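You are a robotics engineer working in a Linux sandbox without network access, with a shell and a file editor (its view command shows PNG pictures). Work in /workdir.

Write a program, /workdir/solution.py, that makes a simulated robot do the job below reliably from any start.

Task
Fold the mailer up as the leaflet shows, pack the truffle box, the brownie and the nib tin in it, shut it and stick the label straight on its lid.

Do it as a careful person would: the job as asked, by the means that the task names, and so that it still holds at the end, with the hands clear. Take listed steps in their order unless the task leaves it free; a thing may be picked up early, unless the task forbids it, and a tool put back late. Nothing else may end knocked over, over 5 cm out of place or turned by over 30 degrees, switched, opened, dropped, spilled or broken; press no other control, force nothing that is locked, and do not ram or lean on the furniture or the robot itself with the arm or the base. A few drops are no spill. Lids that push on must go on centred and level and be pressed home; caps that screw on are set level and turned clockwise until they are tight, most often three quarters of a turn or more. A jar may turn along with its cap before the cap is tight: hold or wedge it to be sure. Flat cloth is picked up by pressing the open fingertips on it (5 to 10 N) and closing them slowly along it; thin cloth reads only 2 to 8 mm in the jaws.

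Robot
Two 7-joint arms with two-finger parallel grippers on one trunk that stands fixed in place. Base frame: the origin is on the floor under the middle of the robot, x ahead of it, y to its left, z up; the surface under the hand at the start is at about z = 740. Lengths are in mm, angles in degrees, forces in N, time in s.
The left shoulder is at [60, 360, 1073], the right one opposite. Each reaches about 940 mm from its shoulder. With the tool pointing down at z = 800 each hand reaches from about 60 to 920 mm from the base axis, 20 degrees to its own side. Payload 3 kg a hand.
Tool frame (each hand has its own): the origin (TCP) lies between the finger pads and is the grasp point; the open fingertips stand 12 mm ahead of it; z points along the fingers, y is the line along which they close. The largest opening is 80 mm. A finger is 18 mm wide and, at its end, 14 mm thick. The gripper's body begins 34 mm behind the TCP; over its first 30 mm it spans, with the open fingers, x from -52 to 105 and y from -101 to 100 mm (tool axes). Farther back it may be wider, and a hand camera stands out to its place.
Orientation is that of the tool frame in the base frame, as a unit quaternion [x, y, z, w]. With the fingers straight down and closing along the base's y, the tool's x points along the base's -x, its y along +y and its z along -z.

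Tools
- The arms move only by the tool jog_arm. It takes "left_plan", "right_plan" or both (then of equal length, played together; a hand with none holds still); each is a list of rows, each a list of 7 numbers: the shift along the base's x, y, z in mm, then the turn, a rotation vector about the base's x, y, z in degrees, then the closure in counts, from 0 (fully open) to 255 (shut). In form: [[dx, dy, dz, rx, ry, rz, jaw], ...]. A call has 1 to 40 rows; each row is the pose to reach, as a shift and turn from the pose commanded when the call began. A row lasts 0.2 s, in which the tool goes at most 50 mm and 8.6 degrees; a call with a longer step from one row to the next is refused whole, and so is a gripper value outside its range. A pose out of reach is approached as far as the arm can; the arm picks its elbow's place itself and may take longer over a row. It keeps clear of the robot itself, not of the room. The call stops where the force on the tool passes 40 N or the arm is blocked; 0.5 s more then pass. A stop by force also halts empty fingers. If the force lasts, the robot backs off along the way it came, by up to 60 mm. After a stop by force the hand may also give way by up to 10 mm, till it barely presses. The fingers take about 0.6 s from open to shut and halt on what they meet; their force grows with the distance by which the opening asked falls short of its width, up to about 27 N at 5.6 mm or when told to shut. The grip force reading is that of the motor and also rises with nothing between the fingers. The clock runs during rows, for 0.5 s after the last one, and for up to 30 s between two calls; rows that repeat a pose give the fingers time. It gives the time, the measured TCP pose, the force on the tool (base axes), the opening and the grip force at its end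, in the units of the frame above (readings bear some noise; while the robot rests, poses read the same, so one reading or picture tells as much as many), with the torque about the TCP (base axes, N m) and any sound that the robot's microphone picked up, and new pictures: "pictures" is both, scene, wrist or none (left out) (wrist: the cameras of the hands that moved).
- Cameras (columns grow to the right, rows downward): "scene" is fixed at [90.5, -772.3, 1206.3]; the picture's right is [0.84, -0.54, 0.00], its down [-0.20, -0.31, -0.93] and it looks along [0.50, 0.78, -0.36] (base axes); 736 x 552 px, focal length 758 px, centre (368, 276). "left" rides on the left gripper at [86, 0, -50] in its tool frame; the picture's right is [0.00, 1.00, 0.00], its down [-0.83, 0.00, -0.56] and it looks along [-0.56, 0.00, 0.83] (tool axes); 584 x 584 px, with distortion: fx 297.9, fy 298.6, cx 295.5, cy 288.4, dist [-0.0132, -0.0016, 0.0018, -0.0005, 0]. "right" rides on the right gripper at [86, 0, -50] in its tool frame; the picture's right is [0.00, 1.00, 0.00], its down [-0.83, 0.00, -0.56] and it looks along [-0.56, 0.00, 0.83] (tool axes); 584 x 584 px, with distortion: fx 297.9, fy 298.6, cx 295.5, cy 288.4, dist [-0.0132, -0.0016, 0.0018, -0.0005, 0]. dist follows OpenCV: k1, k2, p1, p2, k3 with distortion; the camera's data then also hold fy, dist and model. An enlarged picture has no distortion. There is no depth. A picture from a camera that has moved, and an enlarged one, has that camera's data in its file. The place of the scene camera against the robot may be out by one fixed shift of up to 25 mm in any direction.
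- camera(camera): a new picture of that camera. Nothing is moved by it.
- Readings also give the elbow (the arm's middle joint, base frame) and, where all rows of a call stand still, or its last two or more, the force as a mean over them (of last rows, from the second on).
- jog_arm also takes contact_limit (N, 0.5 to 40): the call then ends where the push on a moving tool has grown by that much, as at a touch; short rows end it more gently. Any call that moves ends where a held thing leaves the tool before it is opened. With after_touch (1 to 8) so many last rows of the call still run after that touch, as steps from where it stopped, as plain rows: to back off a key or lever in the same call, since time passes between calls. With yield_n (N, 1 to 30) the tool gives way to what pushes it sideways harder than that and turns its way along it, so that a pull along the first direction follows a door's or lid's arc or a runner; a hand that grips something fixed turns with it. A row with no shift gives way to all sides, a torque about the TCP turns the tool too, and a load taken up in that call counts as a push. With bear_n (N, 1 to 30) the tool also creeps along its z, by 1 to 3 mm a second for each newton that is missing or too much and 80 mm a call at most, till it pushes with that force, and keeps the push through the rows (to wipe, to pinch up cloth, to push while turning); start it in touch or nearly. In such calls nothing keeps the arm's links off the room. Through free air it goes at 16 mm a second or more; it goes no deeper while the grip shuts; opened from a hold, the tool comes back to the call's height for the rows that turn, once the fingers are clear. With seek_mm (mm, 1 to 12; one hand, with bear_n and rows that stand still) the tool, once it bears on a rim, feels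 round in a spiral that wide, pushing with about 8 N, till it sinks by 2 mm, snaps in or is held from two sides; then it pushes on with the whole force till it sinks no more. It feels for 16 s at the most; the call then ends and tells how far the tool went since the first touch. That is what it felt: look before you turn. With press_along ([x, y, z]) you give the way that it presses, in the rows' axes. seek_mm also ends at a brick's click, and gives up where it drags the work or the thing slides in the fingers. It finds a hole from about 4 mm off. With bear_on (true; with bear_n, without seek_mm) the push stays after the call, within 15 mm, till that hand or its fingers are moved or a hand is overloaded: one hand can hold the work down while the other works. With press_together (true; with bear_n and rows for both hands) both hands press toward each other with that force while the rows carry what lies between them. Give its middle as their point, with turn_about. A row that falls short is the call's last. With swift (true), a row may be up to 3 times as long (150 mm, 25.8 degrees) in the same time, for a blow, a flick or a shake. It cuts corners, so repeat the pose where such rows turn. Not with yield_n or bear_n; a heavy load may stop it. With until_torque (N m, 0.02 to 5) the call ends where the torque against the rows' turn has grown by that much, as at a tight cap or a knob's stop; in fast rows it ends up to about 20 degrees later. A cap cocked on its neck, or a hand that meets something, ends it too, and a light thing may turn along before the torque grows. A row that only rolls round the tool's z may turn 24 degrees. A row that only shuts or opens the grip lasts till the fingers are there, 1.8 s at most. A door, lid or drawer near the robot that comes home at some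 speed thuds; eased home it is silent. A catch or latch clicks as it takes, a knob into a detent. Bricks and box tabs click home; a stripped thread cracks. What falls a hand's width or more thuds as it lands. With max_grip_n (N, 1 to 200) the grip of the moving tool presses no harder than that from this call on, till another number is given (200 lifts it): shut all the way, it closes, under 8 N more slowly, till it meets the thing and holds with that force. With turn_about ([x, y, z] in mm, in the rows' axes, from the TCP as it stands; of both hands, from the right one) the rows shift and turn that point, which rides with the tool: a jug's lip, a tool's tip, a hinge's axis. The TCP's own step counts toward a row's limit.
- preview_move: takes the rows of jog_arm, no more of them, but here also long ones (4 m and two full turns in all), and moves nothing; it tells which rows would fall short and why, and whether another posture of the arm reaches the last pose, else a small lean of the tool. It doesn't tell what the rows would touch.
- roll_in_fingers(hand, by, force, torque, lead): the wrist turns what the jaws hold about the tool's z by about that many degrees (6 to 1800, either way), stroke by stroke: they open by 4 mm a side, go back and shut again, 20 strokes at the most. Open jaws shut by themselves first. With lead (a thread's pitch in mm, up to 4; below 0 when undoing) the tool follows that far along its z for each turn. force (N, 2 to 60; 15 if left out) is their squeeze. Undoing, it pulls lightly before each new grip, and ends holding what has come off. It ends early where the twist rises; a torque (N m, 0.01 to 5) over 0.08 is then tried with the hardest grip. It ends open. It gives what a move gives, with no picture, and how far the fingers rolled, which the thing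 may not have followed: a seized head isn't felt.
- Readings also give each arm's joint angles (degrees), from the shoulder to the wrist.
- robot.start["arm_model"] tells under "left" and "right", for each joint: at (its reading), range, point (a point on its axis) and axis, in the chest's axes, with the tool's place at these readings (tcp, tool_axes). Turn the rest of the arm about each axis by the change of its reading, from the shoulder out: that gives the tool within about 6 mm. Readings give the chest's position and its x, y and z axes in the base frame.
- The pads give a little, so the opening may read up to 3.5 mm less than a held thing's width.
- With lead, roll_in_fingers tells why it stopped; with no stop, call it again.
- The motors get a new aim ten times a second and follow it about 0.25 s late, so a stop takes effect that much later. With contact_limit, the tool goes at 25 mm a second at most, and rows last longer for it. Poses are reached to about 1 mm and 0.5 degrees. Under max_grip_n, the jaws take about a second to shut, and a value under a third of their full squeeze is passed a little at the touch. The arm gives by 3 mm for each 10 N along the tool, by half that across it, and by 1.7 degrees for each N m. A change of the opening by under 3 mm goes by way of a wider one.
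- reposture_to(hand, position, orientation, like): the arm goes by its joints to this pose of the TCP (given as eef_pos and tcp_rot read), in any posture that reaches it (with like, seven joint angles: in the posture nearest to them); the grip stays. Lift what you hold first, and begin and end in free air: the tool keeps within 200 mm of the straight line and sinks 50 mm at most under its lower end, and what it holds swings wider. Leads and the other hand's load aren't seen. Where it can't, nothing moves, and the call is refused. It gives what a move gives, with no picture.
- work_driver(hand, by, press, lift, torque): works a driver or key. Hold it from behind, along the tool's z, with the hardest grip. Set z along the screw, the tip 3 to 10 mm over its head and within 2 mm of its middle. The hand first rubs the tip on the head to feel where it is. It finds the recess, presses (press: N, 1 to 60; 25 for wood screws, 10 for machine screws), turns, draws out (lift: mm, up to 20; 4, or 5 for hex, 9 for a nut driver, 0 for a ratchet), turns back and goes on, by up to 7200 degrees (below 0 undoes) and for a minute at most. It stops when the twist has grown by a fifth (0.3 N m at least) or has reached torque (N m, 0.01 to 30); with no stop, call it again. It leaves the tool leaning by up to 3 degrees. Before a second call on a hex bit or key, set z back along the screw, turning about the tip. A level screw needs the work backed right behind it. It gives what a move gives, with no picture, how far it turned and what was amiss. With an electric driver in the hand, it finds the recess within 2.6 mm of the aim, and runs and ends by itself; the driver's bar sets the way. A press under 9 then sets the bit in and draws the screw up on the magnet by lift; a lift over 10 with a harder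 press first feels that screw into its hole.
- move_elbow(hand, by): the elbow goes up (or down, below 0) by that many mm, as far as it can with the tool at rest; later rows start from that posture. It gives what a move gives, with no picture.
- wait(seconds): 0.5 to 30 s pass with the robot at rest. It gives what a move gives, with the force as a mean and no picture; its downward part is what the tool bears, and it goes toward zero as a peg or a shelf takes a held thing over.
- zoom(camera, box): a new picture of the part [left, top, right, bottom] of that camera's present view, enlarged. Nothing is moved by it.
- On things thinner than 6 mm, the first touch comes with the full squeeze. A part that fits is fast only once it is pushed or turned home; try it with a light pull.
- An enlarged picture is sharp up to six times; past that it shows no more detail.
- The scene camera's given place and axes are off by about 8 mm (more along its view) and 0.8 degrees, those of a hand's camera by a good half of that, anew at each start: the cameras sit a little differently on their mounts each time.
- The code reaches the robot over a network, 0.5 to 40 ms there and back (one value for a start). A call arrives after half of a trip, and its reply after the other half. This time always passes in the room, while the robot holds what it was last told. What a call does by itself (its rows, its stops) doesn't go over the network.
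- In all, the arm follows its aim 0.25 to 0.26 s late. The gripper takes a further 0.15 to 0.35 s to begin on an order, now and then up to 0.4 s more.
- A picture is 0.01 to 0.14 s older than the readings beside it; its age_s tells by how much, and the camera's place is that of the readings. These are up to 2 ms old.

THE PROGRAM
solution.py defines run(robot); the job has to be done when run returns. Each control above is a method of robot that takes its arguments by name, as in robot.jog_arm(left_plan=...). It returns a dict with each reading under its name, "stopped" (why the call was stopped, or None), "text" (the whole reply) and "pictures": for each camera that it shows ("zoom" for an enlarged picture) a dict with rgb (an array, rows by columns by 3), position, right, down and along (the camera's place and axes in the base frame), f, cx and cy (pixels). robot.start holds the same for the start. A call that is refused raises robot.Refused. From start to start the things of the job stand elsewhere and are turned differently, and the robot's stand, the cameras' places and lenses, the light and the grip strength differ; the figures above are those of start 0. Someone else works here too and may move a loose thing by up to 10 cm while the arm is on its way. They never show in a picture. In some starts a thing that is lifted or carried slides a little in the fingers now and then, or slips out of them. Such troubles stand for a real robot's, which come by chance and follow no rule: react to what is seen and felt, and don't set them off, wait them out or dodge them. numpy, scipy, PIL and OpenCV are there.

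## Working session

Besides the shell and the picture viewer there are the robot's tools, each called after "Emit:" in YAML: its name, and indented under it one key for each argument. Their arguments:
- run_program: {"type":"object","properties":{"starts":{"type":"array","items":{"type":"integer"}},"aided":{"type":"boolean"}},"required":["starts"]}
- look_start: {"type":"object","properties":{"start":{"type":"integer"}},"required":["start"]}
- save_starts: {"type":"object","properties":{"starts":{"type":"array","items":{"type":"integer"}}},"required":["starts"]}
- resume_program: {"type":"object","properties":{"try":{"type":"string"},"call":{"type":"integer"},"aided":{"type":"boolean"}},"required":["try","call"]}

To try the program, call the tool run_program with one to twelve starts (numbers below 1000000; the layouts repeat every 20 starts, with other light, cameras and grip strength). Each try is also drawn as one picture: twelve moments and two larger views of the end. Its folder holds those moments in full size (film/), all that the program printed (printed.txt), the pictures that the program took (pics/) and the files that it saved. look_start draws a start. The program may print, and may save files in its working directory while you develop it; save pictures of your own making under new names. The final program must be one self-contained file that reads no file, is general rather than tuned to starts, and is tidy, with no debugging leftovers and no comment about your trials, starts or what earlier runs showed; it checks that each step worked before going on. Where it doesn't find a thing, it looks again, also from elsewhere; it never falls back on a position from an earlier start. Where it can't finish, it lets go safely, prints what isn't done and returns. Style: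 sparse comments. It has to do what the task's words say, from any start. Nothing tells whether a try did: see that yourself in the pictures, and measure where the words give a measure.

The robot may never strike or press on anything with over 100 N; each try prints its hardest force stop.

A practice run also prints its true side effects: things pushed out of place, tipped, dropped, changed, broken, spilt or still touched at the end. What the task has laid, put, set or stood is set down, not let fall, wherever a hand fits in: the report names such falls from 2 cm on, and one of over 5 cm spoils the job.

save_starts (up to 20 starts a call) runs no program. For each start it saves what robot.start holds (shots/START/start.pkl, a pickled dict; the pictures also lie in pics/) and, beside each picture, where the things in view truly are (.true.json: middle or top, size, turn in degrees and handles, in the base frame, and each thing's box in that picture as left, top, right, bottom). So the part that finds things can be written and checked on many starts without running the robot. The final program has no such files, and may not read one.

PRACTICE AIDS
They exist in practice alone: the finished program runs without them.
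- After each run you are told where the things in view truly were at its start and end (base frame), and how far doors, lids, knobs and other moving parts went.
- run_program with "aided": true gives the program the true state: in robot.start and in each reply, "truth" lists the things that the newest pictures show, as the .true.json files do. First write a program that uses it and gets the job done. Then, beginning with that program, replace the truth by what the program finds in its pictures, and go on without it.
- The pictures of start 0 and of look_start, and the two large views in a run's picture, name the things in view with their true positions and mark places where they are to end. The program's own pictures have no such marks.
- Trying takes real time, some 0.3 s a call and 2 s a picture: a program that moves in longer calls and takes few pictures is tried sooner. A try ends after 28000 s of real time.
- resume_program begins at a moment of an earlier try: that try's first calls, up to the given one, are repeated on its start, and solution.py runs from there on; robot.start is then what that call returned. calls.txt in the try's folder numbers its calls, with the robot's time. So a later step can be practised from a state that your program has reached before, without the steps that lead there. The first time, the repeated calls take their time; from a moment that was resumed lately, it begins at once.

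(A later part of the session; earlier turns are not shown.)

```bash
cd /workdir; cat src/b_vision.py
```

```text
# ---------------------------------------------------------------- seeing

HAND_BODY = [block((-31, 31), (-100, 100), (-100, -34)), block((-52, -29), (-20, 20), (-110, -43)),
             block((-45, 45), (-45, 45), (-260, -100)), block((30, 110), (-18, 18), (-100, -44))]


def finger_blocks(width):
    out = []
    for s in (1, -1):
        pad = s * width / 2, s * (width / 2 + 15)
        out.append(block((-10, 10), pad, (-14, TIP + 1), 2))
        out.append(np.vstack([block((-11, 11), pad, (-14, -6), 2),
                              block((-13, 13), (s * (6 + width / 4), s * (42 + width / 3)), (-40, -34), 2)]))
    return out


class View:
    """A hand camera's picture without distortion, and which of its pixels the robot hides."""

    def __init__(self, picture, hand, readings, mount):
        self.K = np.array([[picture['f'], 0, picture['cx']], [0, picture['fy'], picture['cy']], [0, 0, 1]])
        self.rgb = cv2.undistort(np.float32(picture['rgb']), self.K, vec(*picture['dist']))
        self.given = vec(*picture['position']), np.c_[picture['right'], picture['down'], picture['along']]
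        self.hand, self.mount, self.tones = hand, mount, {}
        self.free = np.zeros(self.rgb.shape[:2], np.uint8)
        self.free[6:525, 6:-6] = 1
        for h in SIDE:
            p, R = vec(*readings[h + '_eef_pos']), Rotation.from_quat(readings[h + '_tcp_rot']).as_matrix()
            blocks = finger_blocks(readings[h + '_grip_width']) + (HAND_BODY if h != hand else [])
            self.hide([b @ R.T + p for b in blocks])
            if h != hand:
                forearm = np.linspace(p - 207 * R[:, 2], readings[h + '_elbow'], 8)
                self.hide([np.vstack([q + block(*[(-55, 55)] * 3, 2) for q in forearm])])

    def pose(self):
        p, R = self.given
        return p + R @ self.mount[:3], R @ rotmat(self.mount[3:])

    def to_camera(self, points):
        p, R = self.pose()
        return (points - p) @ R

    def pixels(self, q):
        return q @ self.K[:2].T / np.maximum(q[..., 2:], 1)

    def draw(self, solids, shrink=1):
        mask = np.zeros([n // shrink for n in self.free.shape], np.uint8)
        p, R = self.pose()
        for solid in solids:
            q = (solid - p) @ R
            q = q[q[:, 2] > 8]
            if len(q) > 2:
                px = np.clip((self.pixels(q) + .5) / shrink - .5, -4000, 4000)
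                cv2.fillConvexPoly(mask, cv2.convexHull(np.int32(px * 8)), 1, shift=3)
        return mask

    def hide(self, solids):
        self.free = self.free * (1 - cv2.dilate(self.draw(solids), np.ones((11, 11))))

    def without(self, *things):
        view = copy.copy(self)
        view.hide([solid for thing in things for solid in thing.solids()])
        return view

    def tone(self, colour):
        if colour not in self.tones:
            self.tones[colour] = np.float32(colour(*cv2.GaussianBlur(self.rgb, (0, 0), .7).transpose(2, 0, 1)))
        return self.tones[colour]


def sample(image, px):
    px = np.float32(px)
    return cv2.remap(np.float32(image), px[..., 0], px[..., 1], cv2.INTER_LINEAR)


# Each tone is about 1 on its thing and about 0 around it.
def brown(r, g, b):
    return np.clip((r - b) / (r + b + 20) / .27, -.3, 1.2)


def pink(r, g, b):
    return np.clip((r + b - 2 * g) / (r + b + 2 * g + 40) / .13, -.2, 1.2)


def yellow(r, g, b):
    return np.clip(((g - b) / (g + b + 20) - .2) / .33, -.2, 1.2)


def green(r, g, b):
    return np.clip(((g - r) / (g + r + 20) + .1) / .32, -.4, 1.4)


def white(r, g, b):
    grey = np.minimum(np.minimum(r, g), b)
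    return np.clip((grey - .6 * np.median(grey)) / (250 - .6 * np.median(grey)) * 1.2, -.2, 1.2)


def paper(r, g, b):
    grey = np.minimum(np.minimum(r, g), b)
    table = np.median(grey[grey > 60])
    return np.clip(np.maximum(.2 + (grey - table) / max(min(255, 1.55 * table) - table, 20), brown(r, g, b) - .25), -.2, 1.2)


def dark(r, g, b):
    grey = np.maximum(np.maximum(r, g), b)
    return np.clip(2.2 - 2.2 * grey / np.median(grey), -.2, 1.2)


def pale(r, g, b):
    return 1 - brown(r, g, b)


class Slab:
    """A convex piece of a thing, with points along the rims of its two faces."""

    def __init__(self, outline, low, high, joint=None, spacing=5):
        self.outline = np.float32(outline)
        self.joint, self.high = joint, high
        corners = np.c_[self.outline, np.zeros(len(outline))]
        rims = []
        for a, b in zip(corners, np.roll(corners, -1, 0)):
            length = np.linalg.norm(b - a)
            n = max(1, round(length / spacing))
            along = (b - a) / length
            side = np.cross(along, UP)
            side *= np.sign(side @ (a - corners.mean(0)))
            for k in range(n):
                p = a + (b - a) * (k + .5) / n
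                rims += [(p + low * UP, along, side, -UP), (p + high * UP, along, side, UP)]
        self.rims = np.array(rims)
        self.solid = np.vstack([corners + low * UP, corners + high * UP, self.rims[::3, 0]])


class Thing:
    """Slabs on hinges. The state is x, y, yaw, z and the hinges' angles; slack is how far each may be off."""

    def __init__(self, name, colour, slabs, hinges=None):
        self.name, self.colour, self.slabs, self.hinges = name, colour, slabs, hinges or {}
        self.index = {k: i for i, k in enumerate(['x', 'y', 'yaw', 'z', *self.hinges])}
        self.state = np.zeros(len(self.index))
        self.slack = np.zeros(len(self.index))
        self.doubt = np.zeros(len(self.index))

    def __getitem__(self, key):
        return self.state[self.index[key]]

    def expect(self, key, value, slack):
        self.state[self.index[key]], self.slack[self.index[key]] = value, slack

    @property
    def frame(self):
        return Frame(*self.state[:3])

    def placements(self, state):
        F = Frame(*state[:3])
        out = {None: (F.R, F.origin + state[3] * UP)}
        for (name, (parent, pivot, axis)), angle in zip(self.hinges.items(), state[4:]):
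            R, p = out[parent]
            Q = rotmat(axis * angle)
            out[name] = R @ Q, p + R @ (pivot - Q @ pivot)
        return out

    def solids(self, state=None):
        placed = self.placements(self.state if state is None else state)
        return [s.solid @ placed[s.joint][0].T + placed[s.joint][1] for s in self.slabs]

    def rims(self):
        """Rim points with their directions, and how each moves with the state."""
        placed = self.placements(self.state)
        rims, motions = [], []
        for slab in self.slabs:
            R, p = placed[slab.joint]
            rim = slab.rims @ R.T
            rim[:, 0] += p
            motion = np.zeros((len(rim), len(self.state), 3))
            motion[:, [0, 1, 3]] = np.eye(3)
            motion[:, 2] = np.radians(np.cross(UP, rim[:, 0] - placed[None][1]))
            joint = slab.joint
            while joint:
                parent, pivot, axis = self.hinges[joint]
                R, p = placed[parent]
                motion[:, self.index[joint]] = np.radians(np.cross(R @ axis, rim[:, 0] - p - R @ pivot))
                joint = parent
            rims.append(rim)
            motions.append(motion)
        return np.vstack(rims), np.vstack(motions)

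    def edges(self, view, reach):
        """Pixel gaps from the model's silhouette to the picture's, with their derivatives."""
        rims, motions = self.rims()
        R = view.pose()[1]
        q = view.to_camera(rims[:, 0])
        along, side, face = (rims[:, i] @ R for i in (1, 2, 3))
        normal = np.cross(q, along)
        a, b = (normal * side).sum(1), (normal * face).sum(1)
        normal *= (np.sign(a + b) / np.maximum(np.hypot(normal[:, 0], normal[:, 1]), 1e-6))[:, None]
        px, out = view.pixels(q), normal[:, :2]
        probe = px[:, None] + out[:, None] * vec(-4, 0, 2.5, 5)[:, None]
        keep = (a * b > 0) & (q[:, 2] > 25) & (sample(view.free, probe).min(1) > .9)
        keep &= sample(view.draw(self.solids()), probe[:, 2:]).max(1) < .3
        if not keep.any():
            return np.zeros(0), np.zeros(0), np.zeros((0, len(self.state) + 6)), np.zeros(0)
        q, px, out, normal = q[keep], px[keep], out[keep], normal[keep]
        offsets = steps(reach + 2, .5)
        line = px[:, None] + out[:, None] * offsets[:, None]
        profile = sample(view.tone(self.colour), line)
        n = len(offsets) - 3
        drop = sum(profile[:, 3 - k:n - k] - profile[:, 3 + k:n + k] for k in (1, 2, 3)) / 3
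        drop *= sample(view.free, line[:, 3:-3]) > .9
        offsets = offsets[3:-3]
        best = 1 + np.argmax((drop * (1 - .5 * (offsets / (reach + 1)) ** 2))[:, 1:-1], 1)
        before, peak, after = (drop[np.arange(len(best)), best + k] for k in (-1, 0, 1))
        gap = offsets[best] + np.clip(.25 * (after - before) / np.maximum(2 * peak - before - after, 1e-4), -.5, .5)
        gain = normal * view.K[0, 0] / q[:, 2:]
        slope = np.c_[np.einsum('nk,njk->nj', gain @ R.T, motions[keep]), -gain, np.radians(np.cross(gain, q))]
        noise = np.hypot(1.2, view.K[0, 0] / q[:, 2] * 1.2)
        return gap, np.clip(peak / .15 - .6, 0, 1), slope, noise

    def fit(self, views, reaches=(12, 8, 5, 3, 3, 2), mounts=None):
        """Pulls the silhouette onto the pictures; gives the share of it that was found and its size."""
        n = len(self.state)
        spread = np.r_[self.slack, np.tile(vec(4, 4, 7, .4, .4, .4) if mounts else np.full(6, 1e-4), 2)]
        moved = np.zeros(n + 12)
        for reach in reaches:
            H = np.diag(1 / np.maximum(spread, 1e-4) ** 2)
            g, found, total = -H @ moved, 0, 0
            for view in views:
                gap, sure, slope, noise = self.edges(view, reach)
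                cols = np.r_[:n, n + 6 * (view.hand == 'right') + np.arange(6)]
                weight = sure / (1 + (gap / (noise * reach / 4)) ** 2) ** 2 / noise ** 2
                H[np.ix_(cols, cols)] += slope.T @ (slope * weight[:, None])
                g[cols] += slope.T @ (gap * weight)
                found += ((sure > .3) & (np.abs(gap) < .9 * noise)).sum()
                total += len(gap)
            step = np.linalg.solve(H, g)
            moved += step
            self.state += step[:n]
            for i, hand in enumerate(mounts or ()):
                mounts[hand] += step[n + 6 * i:n + 6 * i + 6]
        self.doubt = np.sqrt(np.diag(np.linalg.inv(H))[:n])
        return found / max(total, 1), total

    def scorer(self, views, shrink=4):
        """A function that tells how much more of the thing's colour than of others a state covers."""
        maps = [cv2.resize(np.clip(3 * v.tone(self.colour) - 1.8, -1, 1) * v.free, None,
                           fx=1 / shrink, fy=1 / shrink, interpolation=cv2.INTER_AREA) for v in views]

        def score(state):
            solids = self.solids(state)
            return sum((m * v.draw(solids, shrink)).sum() for v, m in zip(views, maps))
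        return score

    def scan(self, score, **spans):
        """Tries every mix of the given changes of the state and keeps the best."""
        changes = np.zeros((np.prod([len(s) for s in spans.values()]), len(self.state)))
        for key, grid in zip(spans, np.meshgrid(*spans.values())):
            changes[:, self.index[key]] = grid.ravel()
        self.state = max(self.state + changes[np.argsort(np.abs(changes).sum(1))], key=score).copy()

    def search(self, views, period=360, cell=3.):
        """Finds the thing anywhere on the table by its top face; gives how well that matched, up to 2."""
        height = max(s.high for s in self.slabs)
        x, y = np.meshgrid(np.arange(140, 1050, cell), np.arange(-680, 680, cell), indexing='ij')
        ground = np.stack([x, y, np.full_like(x, TABLE + height + self['z'])], -1)
        total, count = np.zeros_like(x), np.full_like(x, .3)
        for view in views:
            q = view.to_camera(ground)
            px = view.pixels(q)
            seen = (sample(view.free, px) > .9) & (q[..., 2] > 20)
            total += seen * np.clip(4 * sample(view.tone(self.colour), px) - 2, -1, 1)
            count += seen
        mosaic = np.float32(total / count)
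        radius = max(np.linalg.norm(s.outline, axis=1).max() for s in self.slabs)
        half, best = int(radius / cell) + 7, -9
        for yaw in np.arange(0, period, min(15, 900 / radius)):
            shape = np.zeros((2 * half + 1,) * 2, np.float32)
            for slab in self.slabs:
                cv2.fillConvexPoly(shape, np.int32((slab.outline @ rz(yaw)[1::-1, :2].T / cell + half) * 8), 1, shift=3)
            ring = cv2.dilate(shape, cv2.getStructuringElement(cv2.MORPH_ELLIPSE, (13, 13))) - shape
            match = cv2.filter2D(mosaic, -1, shape / shape.sum() - ring / ring.sum(), borderType=cv2.BORDER_CONSTANT)
            at = np.unravel_index(match.argmax(), match.shape)
            if match[at] > best:
                best, self.state[:3] = match[at], (x[at], y[at], wrap(yaw, period))
        return best


def make_mailer():
    hinges, slabs = {}, [Slab(rectangle(-56.5, 56.5, -98, 98), 0, 3)]

    def panel(name, parent, pivot, outward, outline):
        hinges[name] = parent, vec(*pivot, 1.5), np.cross(vec(*outward, 0), UP)
        slabs.append(Slab(outline, 0, 3, name))

    corner = [(259 + 22 * sin(a), 59.5 + 22 * cos(a)) for a in (0, 22.5, 45, 67.5, 90)]
    panel('front', None, (-56.5, 0), (-1, 0), rectangle(-116.5, -56.5, -94.7, 94.7))
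    panel('back', None, (56.5, 0), (1, 0), rectangle(56.5, 117.5, -94.7, 94.7))
    panel('lid', 'back', (117.5, 0), (1, 0), rectangle(117.5, 227, -87, 87))
    panel('tuck', 'lid', (227, 0), (1, 0), [(227, 81.5), *corner, *[(u, -v) for u, v in corner[::-1]], (227, -81.5)])
    ear = [(2.8, 94.7), (58.3, 94.7), (56.5, 122), (42.5, 146), (2.8, 146)]
    wing = [(3, 0), (5, 10), (10, 20), (20, 32), (33, 43), (48, 51), (84, 51), (103, 0)]
    for side, s in SIDE.items():
        for wall, e in (('front', -1), ('back', 1)):
            panel(f'{side} {wall} ear', wall, (0, 94.7 * s), (0, s), [(e * (56.5 + h), v * s) for h, v in ear])
        panel(f'{side} wing', 'lid', (0, 87 * s), (0, s), [(117.5 + a, (87 + d) * s) for a, d in wing])
        panel(f'{side} outer', None, (0, 98 * s), (0, s), rectangle(-57, 57, 98 * s, 159.3 * s))
        panel(f'{side} top', f'{side} outer', (0, 159.3 * s), (0, s), rectangle(-55, 55, 159.3 * s, 166 * s))
        panel(f'{side} inner', f'{side} top', (0, 166 * s), (0, s), [(-53, 166 * s), (53, 166 * s), (50, 226 * s), (-50, 226 * s)])
    thing = Thing('mailer', brown, slabs, hinges)
    thing.slack[:3] = 20, 20, 10
    return thing


def make_block(name, colour, length, width, height, z=0):
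    outline = rectangle(-length / 2, length / 2, -width / 2, width / 2)
    if length == width:
        outline = [(width / 2 * cos(a), width / 2 * sin(a)) for a in range(0, 360, 15)]
    hinge = {'tilt': (None, vec(0, 0, height / 2), vec(0, 1, 0))}
    thing = Thing(name, colour, [Slab(outline, 0, height, 'tilt')], hinge)
    thing.expect('z', z, 0)
    thing.slack[:3] = 10, 10, 10 * (length != width)
    return thing


def make_leaflet():
    hinge = {'lean': (None, vec(0, 0, 0), vec(0, -1, 0))}
    thing = Thing('leaflet', paper, [Slab(rectangle(0, 315, -210, 210), 0, 1, 'lean', 12)], hinge)
    thing.expect('lean', 57.5, 2)
    thing.slack[:3] = 20, 20, 10
    return thing


def steps(reach, step):
    n = int(reach / step + .5)
    return step * np.arange(-n, n + 1)


def table_edge(views, nearest):
    """The x of the table's front edge, which lies about where the blank comes nearest to the robot."""
    x, y = np.meshgrid(np.arange(nearest - 100, nearest + 40), steps(450, 10), indexing='ij')
    total, count = 0, 20
    for view in views:
        q = view.to_camera(np.stack([x, y, np.full_like(x, TABLE)], -1))
        px = view.pixels(q)
        seen = (sample(view.free, px) > .9) & (q[..., 2] > 20)
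        seen, shade = seen[4:] & seen[:-4], np.log(sample(view.rgb, px) + 20)
        total = total + (np.minimum(np.abs(shade[4:] - shade[:-4]).sum(2), .4) * seen).sum(1)
        count = count + seen.sum(1)
    strong = x[2:-2, 0][total / count > np.median((total / count)[-25:]) + .11]
    return strong.max() - 2 if len(strong) else nearest
```

```bash
cd /workdir; cat src/c_arms.py src/d_room.py
```

```text
# ---------------------------------------------------------------- moving

def split(R, hand):
    """A tool's lean (a rotation vector) and its roll, the roll within that wrist's range."""
    axis = np.cross(-UP, R[:, 2])
    size = np.linalg.norm(axis)
    lean = axis / max(size, 1e-9) * np.degrees(np.arctan2(size, -R[2, 2]))
    Q, s = rotmat(lean).T @ R @ DOWN, SIDE[hand]
    return np.r_[lean, s * (wrap(s * np.degrees(np.arctan2(Q[1, 0], Q[0, 0])) + 65) - 65)]


def join(angles):
    return rotmat(angles[:3]) @ rz(angles[3]) @ DOWN


def sideways(hand, lean, camera_out=False):
    """Jaws closing along the box's depth, the hand leaning to its own side."""
    s = SIDE[hand]
    return rx(-lean * s) @ rz((-90 if camera_out else 90) * s) @ DOWN


def tip_at(p, R):
    return p - TIP * R[:, 2]


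def tip_corners(R, width=0.):
    return np.array([R @ vec(x, y * (width / 2 + 14), TIP) for x in (-8.8, 8.8) for y in (-1, 1)])


def over_table(p, R, width, gap):
    return vec(p[0], p[1], TABLE + gap - tip_corners(R, width)[:, 2].min())


class Arms:
    """Turns ways of (position, orientation, opening, step) into rows; None keeps a value."""

    def __init__(self, robot):
        self.robot, self.readings = robot, robot.start
        self.aim = {h: self.pose(h) for h in SIDE}
        self.opening = {h: 80. for h in SIDE}
        self.trust = {h: 1 for h in SIDE}
        self.mounts = {h: np.zeros(6) for h in SIDE}
        self.pressing, self.clicks = {}, 0

    def pose(self, hand):
        return vec(*self.readings[hand + '_eef_pos']), Rotation.from_quat(self.readings[hand + '_tcp_rot']).as_matrix()

    def force(self, hand):
        return vec(*self.readings[hand + '_contact_force'])

    def width(self, hand):
        return self.readings[hand + '_grip_width']

    def sync(self, hand):
        self.aim[hand] = self.pose(hand)[0], self.aim[hand][1]

    def call(self, name, **arguments):
        reply = getattr(self.robot, name)(**arguments)
        if 'left_eef_pos' in reply:
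            self.readings = reply
        self.clicks += sum(line.count('click') for line in reply['text'].split('\n') if 'heard' in line)
        return reply

    def view(self, hand):
        return View(self.call('camera', camera=hand)['pictures'][hand], hand, self.readings, self.mounts[hand])

    def rows(self, hand, way, step=40., turn=7.):
        (p0, R0), w0, out = self.aim[hand], self.opening[hand], []
        for point in way:
            p, R, w, pace = (old if new is None else new for new, old in zip((*point, None, None, None), (p0, R0, w0, step)))
            begin = split(R0, hand)
            change = split(R, hand) - begin
            n = max(1, int(np.ceil(max(np.linalg.norm(p - p0) / pace, np.linalg.norm(change) * 1.15 / turn) - 1e-6)))
            out += [(p0 + (p - p0) * k / n, join(begin + change * k / n), w) for k in range(1, n + 1)]
            p0, R0, w0 = p, R, w
        return out

    def go(self, hand, *way, **options):
        return self.both({hand: way}, **options)

    def both(self, ways, step=40., turn=7., rest=0, **options):
        paths = {h: self.rows(h, way, step, turn) for h, way in ways.items()}
        return self.play({h: rows + rows[-1:] * rest for h, rows in paths.items()}, **options)

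    def play(self, paths, retries=2, **options):
        """Gives False where a pressing or touching move was stopped; any other stop is a failure."""
        n = max(map(len, paths.values()))
        paths = {h: rows + rows[-1:] * (n - len(rows)) for h, rows in paths.items()}
        feeling = 'bear_n' in options or 'contact_limit' in options
        for first in range(0, n, 40):
            plans = {}
            for h, rows in paths.items():
                p0, R0 = self.aim[h]
                self.pressing.pop(h, None)
                plans[h + '_plan'] = [[*map(float, p - p0), *map(float, rotvec(R @ R0.T)), round(255 * (1 - w / 80))]
                                      for p, R, w in rows[first:first + 40]]
            stop = self.call('jog_arm', **plans, **options)['stopped']
            for h, rows in paths.items():
                p, R, self.opening[h] = rows[min(first + 39, n - 1)]
                if stop:
                    self.aim[h], self.trust[h] = self.pose(h), 1
                else:
                    self.arrive(h, p, R, 'bear_n' in options)
            if not stop:
                continue
            holder = next((h for h in self.pressing if f'({h} hand)' in stop), None)
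            for h in self.pressing:
                self.arrive(h, None, self.aim[h][1], True)
            if retries and (holder or not re.search('force|blocked|contact|touch', stop)):
                if holder:
                    self.press(holder, self.pressing[holder])
                row = re.search(r'row (\d+)', stop)
                k = min(first + (int(row[1]) - 1 if row else 0), n - 1)
                return self.play({h: self.rows(h, [rows[k]]) + rows[k + 1:] for h, rows in paths.items()}, retries - 1, **options)
            if feeling and 'blocked' not in stop:
                return False
            raise Failed(stop)
        for h in paths:
            if not feeling and SIDE[h] * self.readings[h + '_elbow'][1] > (460 if h == 'left' else 560):
                self.call('move_elbow', hand=h, by=120)
        return True

    def arrive(self, hand, p, R, borne):
        """Keeps track of the pose that the robot holds as its aim, from which the next rows count."""
        (q, Q), force = self.pose(hand), self.force(hand)
        if borne:
            self.aim[hand], self.trust[hand] = (q - .42 * force[2] * (force[2] > 2) * UP, R), 0
            return
        self.aim[hand], gap = (p, R), np.linalg.norm(q - p)
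        pinching = self.opening[hand] < 2 and 1 < self.width(hand) < 12
        if gap > 9 or np.linalg.norm(rotvec(Q @ R.T)) > 5:
            if np.linalg.norm(force) < 4:
                self.aim[hand], self.trust[hand] = (q, Q), 1
            if gap > 25:
                raise Failed(f'the {hand} hand fell short')
        elif np.linalg.norm(force) < 2.5 and self.trust[hand] < 4 and q[2] > TABLE + 50 and not pinching:
            self.trust[hand] += 1
            self.aim[hand] = p + (q - p) / self.trust[hand], R

    def shift(self, hand, by, width=None, **options):
        return self.go(hand, (self.aim[hand][0] + by, None, width), **options)

    def settle(self, hand, p):
        for _ in range(3):
            error = p - self.pose(hand)[0]
            if abs(error[2]) < .3 and np.linalg.norm(error) < 1.2:
                break
            self.sync(hand)
            self.go(hand, (p,), rest=1)
        self.sync(hand)

    def bear(self, hand, force, rows, along=-UP, **options):
        return self.go(hand, (None,), rest=rows - 1, bear_n=force, press_along=list(map(float, along)), **options)

    def press(self, hand, force):
        self.bear(hand, 4.5, 5)
        if force > 14:
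            self.bear(hand, 11, 2)
        self.bear(hand, force, 4)
        self.pressing[hand] = force

    def hold_down(self, hand, p, R, width=80.):
        q = over_table(p, R, width, 3)
        self.go(hand, (q + 40 * UP, R, width), (q + 4 * UP, None, None, 20))
        self.press(hand, 19.5)

    def holding(self, hand):
        return hand in self.pressing and self.force(hand)[2] > 12

    def let_go(self, hand, up=50):
        self.go(hand, (self.pose(hand)[0] + up * UP,), step=25, rest=1)


# ---------------------------------------------------------------- the table and what is on it

SHOULDER = {h: vec(60, 360 * s) for h, s in SIDE.items()}
STATIONS = [(400, 300, 30), (590, 170, 42), (520, 430, 48)]
HAND_POINTS = np.vstack([block((-20, 20), (-100, 100), (-60, -36), 5), *HAND_BODY, *finger_blocks(40)])


class Job(Arms):
    def __init__(self, robot):
        super().__init__(robot)
        self.box, self.leaflet = make_mailer(), make_leaflet()
        self.board = make_block('board', brown, 260, 140, 12)
        self.label = make_block('label', white, 80, 56, .5, 74.5)
        self.feeder = make_block('feeder', dark, 118, 120, 75)
        self.goods = [make_block('brownie', yellow, 78, 34, 18, 12), make_block('truffle box', pink, 76, 40, 36, 12),
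                      make_block('nib tin', green, 45, 45, 22, 12)]
        self.edge, self.done = None, set()

    def views_from(self, place):
        self.both({h: [(*place(h, s), 80)] for h, s in SIDE.items()}, rest=1)
        return [self.view(h) for h in SIDE]

    def station(self, x, y, pitch):
        return self.views_from(lambda h, s: (vec(x, y * s, 1070), ry(pitch) @ DOWN))

    def find(self, thing, views, *hidden, period=180, share=.4):
        """Searches the whole table, with more pictures from elsewhere if need be."""
        for place in [None, *STATIONS]:
            views = views + self.station(*place) if place else views
            clear = [v.without(*hidden) for v in views]
            if thing.search(clear, period) > .6 and thing.fit(clear)[0] > share:
                return
        raise Failed(f'the {thing.name} was not found')

    def look(self, *hands, slack=6., rough=False):
        """Brings the mailer's place and hinge angles up to date; gives its frame."""
        box = self.box
        views = [self.view(h).without(self.board) for h in hands]
        before, score = box.state.copy(), box.scorer(views)
        loose = {k: box.slack[i] for k, i in box.index.items() if k in box.hinges and box.slack[i] >= 10}
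        for reach in (24 * rough, 120):
            box.state, box.slack[:3] = before.copy(), (slack, slack, slack / 2.5) if not reach else (12, 12, 5)
            if reach > 24:
                box.scan(score, x=steps(reach, 20), y=steps(reach, 20), yaw=steps(24, 12))
            if reach:
                box.scan(score, x=steps(24, 8), y=steps(24, 8), yaw=steps(8, 4))
            for k, width in [*loose.items()] * 2:
                box.scan(score, **{k: before[box.index[k]] - box[k] + steps(2.5 * width, 4)})
            share, size = box.fit(views)
            if share > .45 and size > 40:
                box.slack = np.minimum(box.slack, np.maximum(box.doubt, 3))
                return box.frame
        box.state = before
        raise Failed('the mailer is not seen as expected')

    def room(self, goods=True):
        """A function that gives how far points are, sideways, from anything that reaches up to them."""
        cell, levels = 4., vec(0, 16, 40, 54, 81, 120, 170, 230)
        sheet = self.leaflet.solids()[0]
        things = [self.board, self.feeder, *self.goods * goods]
        maps = []
        for level in levels:
            taken = np.zeros((300, 400), np.uint8)
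            for solid in [sheet[sheet[:, 2] > TABLE + level - 20], *(t.solids()[0] for t in things)]:
                if solid[:, 2].max() > TABLE + level - 4:
                    cv2.fillConvexPoly(taken, cv2.convexHull(np.int32(solid[:, 1::-1] / cell + (200.5, .5))), 1)
            maps.append(cell * (cv2.distanceTransform(1 - taken, cv2.DIST_L2, 5) - cv2.distanceTransform(taken, cv2.DIST_L2, 5)))
        maps = np.array(maps)

        def gaps(points, poses):
            c, s = cos(poses[:, 2:]), sin(poses[:, 2:])
            x, y = poses[:, :1] + c * points[:, 0] - s * points[:, 1], poses[:, 1:2] + s * points[:, 0] + c * points[:, 1]
            level = np.maximum(np.searchsorted(levels, points[:, 2], 'right') - 1, 0)
            return maps[level, np.clip(np.int32(x / cell + .5), 0, 299), np.clip(np.int32(y / cell + 200.5), 0, 399)].min(1)
        return gaps

    def footprint(self):
        state = self.box.state.copy()
        state[:3] = 0
        return np.vstack(self.box.solids(state))[::2] - TABLE * UP

    def best_place(self, tools, apart, favourite, goods=True):
        """Where the mailer leaves room for these tool poses and keeps its points (u, v) apart from given spots."""
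        points = np.vstack([self.footprint(), *(HAND_POINTS @ R.T + vec(*p) for p, R in tools)])
        points = points[points[:, 2] < 230]
        points = points[np.unique(np.int32(points // (16, 16, 14)), axis=0, return_index=True)[1]]
        poses = np.stack(np.meshgrid(np.arange(self.edge + 72, 640, 12), steps(216, 12), steps(20, 5)), -1).reshape(-1, 3)
        cost = (((poses - favourite) / (45, 90, 7)) ** 2).sum(1)
        cost += (np.maximum(26 - self.room(goods)(points, poses), 0) / 4) ** 2
        c, s = cos(poses[:, 2]), sin(poses[:, 2])
        cost += (np.maximum(self.edge + 72 + 80 * np.abs(s) - poses[:, 0], 0) / 3) ** 2
        for u, v, spot, least in apart:
            point = poses[:, :2] + np.c_[c * u - s * v, s * u + c * v]
            cost += (np.maximum(least - np.linalg.norm(point - spot, axis=1), 0) / 8) ** 2
        return Frame(*poses[cost.argmin()])


def survey(b):
    box = b.box
    for _ in range(3):
        views = b.station(470, 170, 52)
        b.find(box, views, period=360, share=0)
        C = box.frame(50, 0, 0)
        views += b.station(min(C[0] + 100, 600), 340, 36)
        views += b.views_from(lambda h, s: (C + vec(-20, 190 * s, 230), rz(-70 * s) @ ry(10) @ DOWN))
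        views += b.views_from(lambda h, s: (C + vec(0, 190 * s, 200), rz(-10 * s) @ sideways(h, 55)))
        box.search(views)
        for mount in b.mounts.values():
            mount[:] = 0
        if box.fit(views, (14, 12, 8, 6, 4, 3, 3, 2, 2), b.mounts)[0] > .75:
            break
    else:
        raise Failed('the flat mailer was not found')
    b.edge = table_edge([v.without(box) for v in views], np.vstack(box.solids())[:, 0].min())
    for thing in [*b.goods, b.board]:
        b.find(thing, views, box, share=.25)
    find_leaflet(b, views)
    b.find(b.label, views, b.leaflet)
    place_feeder(b, views)


def find_leaflet(b, views):
    leaflet = b.leaflet
    for place in [None, *STATIONS]:
        views = views + b.station(*place) if place else views
        clear = [v.without(b.box, b.board) for v in views]
        leaflet.state[:3] = b.edge + 490, 0, 0
        score = leaflet.scorer(clear, 8)
        leaflet.scan(score, x=steps(120, 30), y=steps(250, 50), yaw=steps(20, 10))
        leaflet.scan(score, x=steps(24, 8), y=steps(45, 15), yaw=steps(8, 4))
        if leaflet.fit(clear, (20, 12, 8, 5, 3, 3))[0] > .4:
            return
    raise Failed('the leaflet was not found')


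def place_feeder(b, views):
    """The feeder lies under the label's trailing end; the label's u is turned to point that way."""
    L = b.label.frame
    options = [vec(*L(43 * s, 0, 0)[:2], wrap(L.yaw + 90 - 90 * s), 0, 0) for s in (1, -1)]
    b.feeder.state = max(options, key=b.feeder.scorer([v.without(b.label) for v in views]))
    b.label.state[2] = b.feeder['yaw']
```

```bash
cd /workdir; cat src/e_fold.py
```

```text
# ---------------------------------------------------------------- folding

class Crease:
    """A panel that lies along `outward` when flat and rises about a line through `point`."""

    def __init__(self, point, outward):
        self.point, self.outward = point, outward

    def along(self, angle):
        return self.outward * cos(angle) + UP * sin(angle)

    def at(self, angle, radius):
        return self.point + radius * self.along(angle)

    def push(self, angle, radius, R, width=0.):
        """The tool's place with its fingertips against the panel's outer face."""
        normal, corners = self.along(angle + 90), tip_corners(R, width) - TIP * R[:, 2]
        return tip_at(self.at(angle, radius) - normal * (1.5 + (corners @ normal).max()), R)


def side_view(hand, M, v=215, z=150):
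    return M(0, v * SIDE[hand], z), M.R @ sideways(hand, 55)


def between(first, last, step):
    return np.linspace(first, last, int(np.ceil(abs(last - first) / step)) + 1)


def square_up(b):
    """Slides the flat mailer to where both hands can work on it."""
    tools = [((33, 0, 18), ry(48) @ DOWN), ((235, -110, 15), rz(-10) @ sideways('right', 22)),
             ((233, -142, 70), sideways('right', 42)), ((225, -92, 50), sideways('right', 42)),
             ((0, 200, 15), sideways('left', 0, True))]
    goal = b.best_place(tools, [(0, 200, SHOULDER['left'], 365), (-125, 0, SHOULDER['right'], 390)], (490, -10, 3))
    for stroke in range(8):
        M = b.box.frame
        slack = 1 + stroke / 4
        if np.linalg.norm(M.origin - goal.origin) < 9 * slack and abs(wrap(M.yaw - goal.yaw)) < 3 * slack:
            return
        slide(b, drag_path(b, M, goal))
    raise Failed('the mailer does not slide into place')


def drag_path(b, M, goal):
    """The poses of the next stroke, along a bow that keeps clear of the other things."""
    gaps, points, t = b.room(), b.footprint(), np.linspace(0, 1, 25)[:, None]

    def path(turn, bow, t):
        yaw = M.yaw + turn * t
        middle = M(50, 0, 0)[:2] * (1 - t) + goal(50, 0, 0)[:2] * t + 4 * t * (1 - t) * bow
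        return np.c_[middle - 50 * np.c_[cos(yaw), sin(yaw)], yaw]

    def cost(option):
        poses = path(*option, t)
        overhang = np.maximum(b.edge + 135 - poses[:, 0] - 50 * cos(poses[:, 2]), 0)
        return ((np.maximum(14 - gaps(points, poses), 0) ** 2 + overhang ** 2 / 4).mean()
                + (option[1] ** 2).sum() / 900 + abs(option[0]) / 4)

    turn = wrap(goal.yaw - M.yaw)
    turn, bow = min(((a, vec(x, y)) for a in (turn, turn - 360 * np.sign(turn))
                     for x in steps(105, 15) for y in steps(105, 15)), key=cost)
    return path(turn, bow, t / np.ceil(abs(turn) / 64 + 1e-6))


def slide(b, poses):
    frames = [Frame(*pose) for pose in poses]
    middle, gaps = frames[len(frames) // 2], b.room()
    lean = {h: middle.R.T @ ry(12) @ rx(-14 * s) @ DOWN for h, s in SIDE.items()}
    spots = [vec(u, v * s, 0) for s in (1, -1) for u, v in
             ((87, 122), (-85, 105), (-85, 30), (170, 30), (170, 100), (0, 110), (0, 180), (140, 60), (87, 50))]

    def cost(hand, spot):
        x = np.array([F(*spot)[0] for F in frames])
        gap = gaps(HAND_POINTS @ lean[hand].T + spot + 15 * UP, poses).min()
        return max(20 - gap, 0) + max(max(b.edge + 25, 310) - x.min(), 0) + max(x.max() - 690, 0)

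    costs = {h: [cost(h, spot) for spot in spots] for h in SIDE}
    pairs = [(costs['left'][i] + costs['right'][k] + np.linalg.norm(p + q - (90, 0, 0)) / 20
              - 60 * (middle.R @ (p - q))[1] / np.linalg.norm(p - q), i, k)
             for i, p in enumerate(spots) for k, q in enumerate(spots) if 235 < np.linalg.norm(p - q) < 310]
    spot = {h: spots[i] for h, i in zip(SIDE, min(pairs)[1:])}

    def at(hand, F, gap):
        R = F.R @ lean[hand]
        return over_table(tip_at(F(*spot[hand]), R), R, 0, gap), R, 0

    b.both({h: [at(h, frames[0], 160)] for h in SIDE}, rest=1)
    if np.linalg.norm(b.look(*SIDE).origin - frames[0].origin) > 15:
        return
    b.both({h: [at(h, frames[0], 60), (*at(h, frames[0], 6), 25)] for h in SIDE})
    b.both({h: [(None,)] for h in SIDE}, rest=4, bear_n=7.5, press_along=[0, 0, -1])
    sunk = {h: b.aim[h][0][2] - at(h, frames[0], 0)[0][2] for h in SIDE}
    length = max(sum(np.linalg.norm(F(*spot[h]) - G(*spot[h])) for F, G in zip(frames, frames[1:])) for h in SIDE)
    order = np.linspace(0, len(poses) - 1, int(length / 11) + 3)[1:]
    track = [Frame(*(np.interp(k, range(len(poses)), column) for column in poses.T)) for k in order]
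    b.box.state[:3] = poses[-1]
    b.play({h: [at(h, F, sunk[h]) for F in track + track[-1:]] for h in SIDE})
    b.both({h: [(*at(h, frames[-1], 40), 20), at(h, frames[-1], 160)] for h in SIDE}, rest=1)
    b.look(*SIDE, rough=True)


def lift_front(b, M):
    """Both fingertips push on the front edge and climb in turn, each while the other holds it up."""
    hand, inward, opening = 'right', M.R[:, 0], 39
    half = opening / 2 + 14

    def pose(origin, u1, z1, u2, z2, lean=0):
        R = M.R @ rz(-np.degrees((u1 - u2) / 2 / half)) @ rx(np.degrees((z1 - z2) / 2 / half)) @ ry(-lean) @ DOWN
        return origin + inward * (u1 + u2) / 2 + UP * (z1 + z2) / 2 - R @ vec(-8.8, 0, TIP), R, opening

    def level(angle, lean):
        return (60 * (1 - cos(angle)) + 7 * sin(lean), 60 * sin(angle) - 7) * 2 + (lean,)

    last = (0, 0, -3.5, 0)
    p, R, _ = pose(M(-121.5, 0, .4), *last)
    b.go(hand, (p + 30 * UP, R, opening), (p + 2.5 * UP, None, None, 15))
    b.settle(hand, p)
    if not b.bear(hand, 4, 6, inward) or (b.pose(hand)[0] - p) @ inward > 13 or not b.bear(hand, 8, 2, inward):
        return False
    for rows in ([(0, 3.5, -3, 0), (.4, 7, -3, 0), (.4, 7, .4, 0), (-3, 7, .4, 0)], [(-1.5, 7, 1.6, 7), level(20, 6)],
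                 [level(26, 13), level(32, 20)], [level(40, 24), level(48, 28)], [level(56, 28), level(64, 28)]):
        origin, last = b.aim[hand][0] - pose(0, *last)[0], rows[-1]
        if not b.play({hand: [pose(origin, *row) for row in rows + rows[-1:]]},
                      bear_n=8 if last[1] < 42 else 6, press_along=list(inward)):
            return False
        if last[1] < 42 and np.linalg.norm(b.force(hand)) < 1.8:
            return False
    return True


def fold_front(b):
    box, M = b.box, b.box.frame
    b.both({'left': [(M(60, 150, 150), M.R @ ry(30) @ DOWN, 80)], 'right': [(M(-120, -130, 150), M.R @ DOWN, 39)]})
    b.both({'left': [(M(33, 0, 110), M.R @ ry(48) @ DOWN)], 'right': [(M(-145, 0, 90),)]}, rest=1)
    M = b.look(*SIDE)
    for _ in range(6):
        if not b.holding('left'):
            b.hold_down('left', M(33, 0, 0), M.R @ ry(48) @ DOWN)
        M = b.look('right')
        wall, R = Crease(M(-56.5, 0, 1.5), -M.R[:, 0]), M.R @ ry(-28) @ DOWN
        if box['front'] > 25:
            b.go('right', (M(-145, 0, 40), R, 39), (wall.push(box['front'] - 12, 55, R, 39),), step=15)
            break
        lifted = lift_front(b, M)
        if not lifted:
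            b.go('right', (b.pose('right')[0] + M.R @ vec(-15, 0, 15),), (M(-145, 0, 90), M.R @ DOWN), rest=1)
        box.expect('front', 52 if lifted else 10, 14)
        M = b.look(*SIDE)
        if lifted and box['front'] > 35:
            break
        b.go('right', (M(-145, 0, 90), M.R @ DOWN), rest=1)
    else:
        raise Failed('the front wall does not come up')
    wall, R = Crease(M(-56.5, 0, 1.5), -M.R[:, 0]), M.R @ ry(-28) @ DOWN
    box.expect('front', 74, 16)
    b.go('right', *[(wall.push(a, np.interp(a, [70, 94], [55, 48]), R, 39), R)
                    for a in between(min(box['front'] + 15, 70), 140, 8)], rest=10)
    b.go('right', *[(wall.push(a, 48, R, 39),) for a in between(126, 62, 16)],
         (M(-125, 0, 62),), (M(-135, 0, 90),), (M(-110, -140, 150), M.R @ DOWN))
    b.let_go('left', 60)


def lift_edge(b, crease, R, stages, angle=0, gap=5., height=.6):
    """Friction on the right fingertips carries the lid's edge up along its arc."""
    hand, inward, radius = 'right', -crease.outward, 159
    corners = tip_corners(R)
    low = corners[corners[:, 2] < corners[:, 2].min() + .5]
    low = low[low @ inward > (low @ inward).max() - .5].mean(0)
    p = crease.at(0, radius + gap) - low
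    p[2] = TABLE + height - low[2]
    b.go(hand, (p + 30 * UP, R, 0), (p + 2.5 * UP, None, None, 15))
    b.settle(hand, p)
    if not b.bear(hand, 4, 6, inward) or (b.pose(hand)[0] - p) @ inward > gap + 8:
        return False
    if stages[0][1] > 7 and not b.bear(hand, 7.5, 2, inward):
        return False
    for goal, push in stages:
        p, rise = b.aim[hand][0], crease.at(goal, radius) - crease.at(angle, radius)
        if not b.play({hand: [(p + rise * k, R, 0) for k in (.5, 1, 1)]},
                      bear_n=push, press_along=list(-crease.along((goal + angle) / 2))):
            return False
        angle, out = goal, crease.along(goal)
        if b.force(hand) @ out < push / 2 and (p + rise - b.pose(hand)[0]) @ out > 7:
            return False
    return True


def raise_lid(b):
    box, M, hand = b.box, b.box.frame, 'right'
    tool = rz(-10) @ sideways(hand, 22)
    b.both({hand: [(M(-40, -240, 200), None, 0), (M(150, -200, 170), M.R @ tool)],
            'left': [(M(-12, 35, 120), M.R @ ry(-12) @ DOWN, 80)]}, rest=1)
    M = b.look(*SIDE)
    if box['front'] < 60:
        fold_front(b)
        raise Failed('the front wall did not stay up')
    for _ in range(5):
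        if box['back'] + box['lid'] > 24:
            return
        if not b.holding('left'):
            b.hold_down('left', M(-12, 35, 0), M.R @ ry(-12) @ DOWN)
        back, R = Crease(M(56.5, -105, 1.5), M.R[:, 0]), M.R @ tool
        lifted = lift_edge(b, back, R, [(4, 8), (9, 8), (15, 7), (22, 6), (29, 5), (35, 5)])
        b.go(hand, (b.aim[hand][0] + 15 * UP * (not lifted),), (M(245, -112, 70),), step=15)
        lifted = lifted and lift_edge(b, back, R, [(12, 5), (22, 5), (34, 4), (46, 4), (58, 4)], 6, 7, 2)
        if lifted:
            offset = b.aim[hand][0] - back.at(58, 159)
            arc = [(offset + back.at(a, 159) - UP * np.interp(a, [70, 90], [0, 6]),) for a in range(22, 93, 7)]
            b.go(hand, *arc[6:], rest=1)
            b.go(hand, *arc[-2::-1], (M(225, -125, 75),))
        b.go(hand, (b.aim[hand][0] + M.R @ vec(5, -15, 20),), (M(170, -200, 170),), rest=1)
        box.expect('back', 35 if lifted else 8, 14)
        for hinge in ('lid', 'right wing'):
            box.expect(hinge, 0, 3)
        M = b.look(hand)
    raise Failed('the lid does not come up')


def fold_back(b):
    """Takes the back wall far past upright, so that it springs back to about upright."""
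    box, M, hand = b.box, b.box.frame, 'right'
    if b.holding('left'):
        b.let_go('left', 120)
    b.both({'left': [(M(-20, 200, 130), M.R @ sideways('left', 0, True), 76)],
            hand: [(M(170, -200, 170), M.R @ sideways(hand, 42), 0)]}, step=30, rest=1)
    M = b.look(*SIDE)
    b.hold_down('left', M(0, 200, 0), M.R @ sideways('left', 0, True), 76)
    R, Q = M.R @ sideways(hand, 42), M.R @ rz(-10) @ ry(28) @ DOWN
    corner = min(tip_corners(R), key=lambda c: c @ M.R @ vec(1, 0, 1))

    def under(a):
        u, z = (165 * cos(a) + 1.5 / sin(a), 165 * sin(a) - 24) if a < 90 else (
            141 * cos(a) + 1.5 * sin(a), 141 * sin(a) - 1.5 * cos(a))
        return M(56.5 + u, -83, 1.5 + z) - corner, R

    def on(a, radius, k=1.):
        S = join(split(R, hand) * (1 - k) + split(Q, hand) * k)
        return Crease(M(56.5, min(-80 + 80 * k, -52), 1.5), M.R[:, 0]).push(a, radius, S), S

    b.go(hand, (under(22)[0] + M.R @ vec(8, -70, 30), R), (under(22)[0] + M.R @ vec(8, -50, 20),), under(22), step=25)
    box.expect('back', 86, 16)
    b.go(hand, *[under(a) for a in range(28, 127, 7)])
    b.go(hand, *[on(127 + 7 * k, 140 - 15 * k, k) for k in np.linspace(0, 1, 15)[1:]])
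    b.go(hand, *[on(a, radius) for a, radius in ((135, 105), (136, 85), (137, 68), (138, 58), (139, 48))])
    b.go(hand, *[on(a, 48) for a in np.linspace(143, 159, 5)], rest=1)
    b.call('wait', seconds=6)
    b.go(hand, on(140, 49), on(125, 54), (M(62, -52, 110), Q), (M(95, -60, 175), M.R @ rz(-10) @ ry(10) @ DOWN),
         (M(95, -200, 200),), (M(40, -260, 200), M.R @ DOWN), step=25)
    b.let_go('left', 130)
    box.expect('front', box['front'], 6)
    for side in SIDE:
        box.expect(f'{side} back ear', -10, 9)
    b.go(hand, side_view(hand, M, 240, 170), rest=1)
    b.look(*SIDE)
    if box['back'] < 72:
        raise Failed('the back wall does not stay up')


def wall_grip(hand, M, up=0.):
    return M(-56.5, 66 * SIDE[hand], 47 + up), M.R @ sideways(hand, 18, True)


def take_hold(b, hand, goal):
    """One hand pinches the front wall, sets the mailer at the goal and presses it on the table."""
    box, M, s, other = b.box, b.box.frame, SIDE[hand], OTHER[hand]
    R = wall_grip(hand, M)[1]
    turned = abs(split(b.aim[hand][1], hand)[3] - split(R, hand)[3]) > 30
    b.both({hand: [(M(-60, 230 * s, 160), R, 50)] * turned + [(M(-60, 84 * s, 130), R, 50)],
            other: [(M(-40, -240 * s, 160),), (*side_view(other, M), 36)]}, rest=1)
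    M = b.look(*SIDE)
    p, R = wall_grip(hand, M)
    sag = M.R[:, 0] * np.clip(-36 * cos(box['front']), -16, 0)
    b.go(hand, (M(-56.5, 75 * s, 90) + sag, R), (p + sag / 2,), (p, None, 0), rest=3)
    if b.width(hand) < 1:
        raise Failed('the front wall was missed')
    box.expect('front', 90, 1.5)
    b.go(other, side_view(other, M), rest=1)
    M = b.look(other)
    carry(b, hand, M, goal, side_view(other, goal))
    b.press(hand, 13)
    return b.look(other)


def carry(b, hand, M, goal, escort):
    n = int(max(np.linalg.norm(goal.origin - M.origin) / 15, abs(goal.yaw - M.yaw) / 3)) + 1
    path = b.rows(hand, [wall_grip(hand, M, 3)])
    path += [(*wall_grip(hand, Frame(*(M.origin + (goal.origin - M.origin) * k)[:2], M.yaw + wrap(goal.yaw - M.yaw) * k), 3), 0)
             for k in np.linspace(0, 1, n + 1)[1:]]
    b.box.state[:3] = *goal.origin[:2], goal.yaw
    b.play({hand: path + [(*wall_grip(hand, goal), 0)] * 2, OTHER[hand]: b.rows(OTHER[hand], [escort], 17)})


def release(b, hand):
    b.go(hand, (b.pose(hand)[0], None, 44), rest=2)
    b.shift(hand, 85 * UP)


def squeeze_flap(b, hand, spot, R, behind, dwell):
    """Sweeps a flap round its crease and flattens it on its panel; spot(d, r) is d ahead of the panel, r out."""
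    def at(ahead, out, width=36):
        return tip_at(spot(ahead - width / 2 - 7, out), R), R, width

    for _ in range(3):
        b.go(hand, at(-behind, 90), at(-behind, 33))
        b.go(hand, at(0, 33), at(14, 27), at(24, 13), at(26, 0), at(21, -14), step=8, rest=1)
        b.go(hand, (*at(11, -14, 5)[:2], 0, 3), rest=dwell)
        doubled = 4.2 < b.width(hand) < 12
        b.go(hand, (*at(25, -14), 4), rest=1)
        b.go(hand, at(25, 55), at(10, 90), step=15)
        if doubled:
            return
    raise Failed('a flap does not fold')


def fold_ears(b, hand, M):
    s, R = SIDE[hand], M.R @ sideways(hand, 65)
    for wall, end in (('front', -1), ('back', 1)):
        ear = f'{hand} {wall} ear'
        if ear in b.done:
            continue
        if b.aim[hand][0][2] > TABLE + 70:
            b.go(hand, (tip_at(M(end * 100, 190 * s, 90), R), R, 36))
        squeeze_flap(b, hand, lambda d, r: M(end * (59.5 - d), (94.7 + r) * s, 30), R, 28 + 4 * end, 2)
        b.box.expect(ear, 91, 3)
        b.done.add(ear)
    b.box.expect('back', b.box['back'], 5)
    b.shift(hand, M.R @ vec(0, 15 * s, 50))


def raise_flap(b, hand):
    """The holding hand rocks the mailer so that a finger gets under the side flap."""
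    box, M, s, other = b.box, b.box.frame, SIDE[hand], OTHER[hand]
    far = 99.5 if f'{other} wall' in b.done else 226

    def at(v, z):
        R = M.R @ sideways(hand, 45)
        return tip_at(M(-36, v * s, z), R), R, 0

    def rocked(height):
        (p, R), pivot = wall_grip(other, M), M(0, -far * s, 0)
        Q = M.R @ rx(s * np.degrees(height / (226 + far))) @ M.R.T
        return pivot + Q @ (p - pivot) + 2 * UP, Q @ R

    b.go(hand, at(225, 90), at(247, 70), rest=1)
    M = b.look(hand, slack=3)
    b.go(hand, at(247, 14))
    b.go(other, rocked(56), step=8, turn=2.5, rest=1)
    b.go(hand, at(211, 14), step=15)
    box.expect(f'{hand} outer', 30, 14)
    b.play({other: b.rows(other, [rocked(0)], 6, 2), hand: b.rows(hand, [at(205, 20)], 2)})
    b.press(other, 13)
    arc = [at(98 + 108 * cos(a) + 6 * sin(a), 108 * sin(a)) for a in range(22, 83, 10)]
    b.go(hand, *arc)
    b.go(hand, *arc[-2:1:-1], at(215, 75), at(225, 130), rest=1)
    for hinge in ('top', 'inner'):
        box.expect(f'{hand} {hinge}', 1.5, 2)
    b.look(hand, slack=3)
    if box[f'{hand} outer'] < 22:
        raise Failed('the side flap does not come up')


def roll_wall(b, hand, M):
    """With the jaws across the wall, one finger stands the flap up and rolls it over the ears."""
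    s, R = SIDE[hand], M.R @ DOWN

    def at(v, z):
        return M(-6, (v + 38) * s, z + TIP), R, 48

    b.go(hand, at(220, 130), at(212, 62))
    b.go(hand, at(195, 64), at(165, 86), at(135, 98), at(100, 102), step=12)
    b.go(hand, *[at(98.5 - 48 * sin(a), 66 + 40 * cos(a)) for a in range(15, 91, 15)], step=12)
    b.go(hand, at(43, 50), at(43, 23), step=8)


def seat_tabs(b, hand, M):
    """The jaws bring the tabs over their slots and the palm presses them home."""
    s, clicks = SIDE[hand], b.clicks

    def at(width, z=23):
        return M(-6, (np.clip(97 + width / 4, 99.7, 104) - max(width + 1, 9.6) / 2) * s, z + TIP), M.R @ DOWN, width

    b.go(hand, at(34), at(34), at(22), at(22), at(12), at(0), rest=5)
    for _ in range(3):
        b.bear(hand, 12, 5, max_grip_n=5)
        for grip in (4, 3, 2):
            b.bear(hand, 24, 6, max_grip_n=grip)
            if b.clicks >= clicks + 2:
                break
        b.sync(hand)
        b.go(hand, (None, None, 15), rest=2, max_grip_n=200)
        b.sync(hand)
        b.bear(hand, 24, 6)
        seated = b.clicks >= clicks + 2
        if seated:
            break
        b.go(hand, at(15, 22), at(15, 22), at(0, 22), rest=5)
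    b.go(hand, at(19, 40), at(19, 120), (M(-30, 220 * s, 150),), step=25)
    if not seated:
        raise Failed('the tabs do not click into their slots')


def fold_side(b, hand, wall=True):
    box, s, other = b.box, SIDE[hand], OTHER[hand]
    tools, apart = [((-56.5, -66 * s, 47), sideways(other, 18, True))], []
    if f'{hand} back ear' not in b.done:
        tools += [((u, 196 * s, 35), sideways(hand, 65)) for u in (-108, 0, 116)]
        apart.append((-110, 382 * s, SHOULDER[hand], 225))
    if wall:
        tools += [((-36, 255 * s, 23), sideways(hand, 45)), ((-6, 250 * s, 74), DOWN)]
        apart.append((-6, 258 * s, SHOULDER[hand], 365))
    fold_ears(b, hand, take_hold(b, other, b.best_place(tools, apart, (480, -30 * s, 0))))
    if wall:
        if box[f'{hand} outer'] < 22:
            raise_flap(b, hand)
        roll_wall(b, hand, box.frame)
        seat_tabs(b, hand, box.frame)
        for hinge in ('outer', 'top', 'inner'):
            box.expect(f'{hand} {hinge}', 90, .5)
        box.expect('back', 90, 2)
        box.expect('lid', box['lid'], 5)
        b.done.add(f'{hand} wall')
    if f'{other} wall' in b.done:
        goal = packing_place(b)
        carry(b, other, box.frame, goal, (goal(-30, 250 * s, 160),))
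    release(b, other)
```

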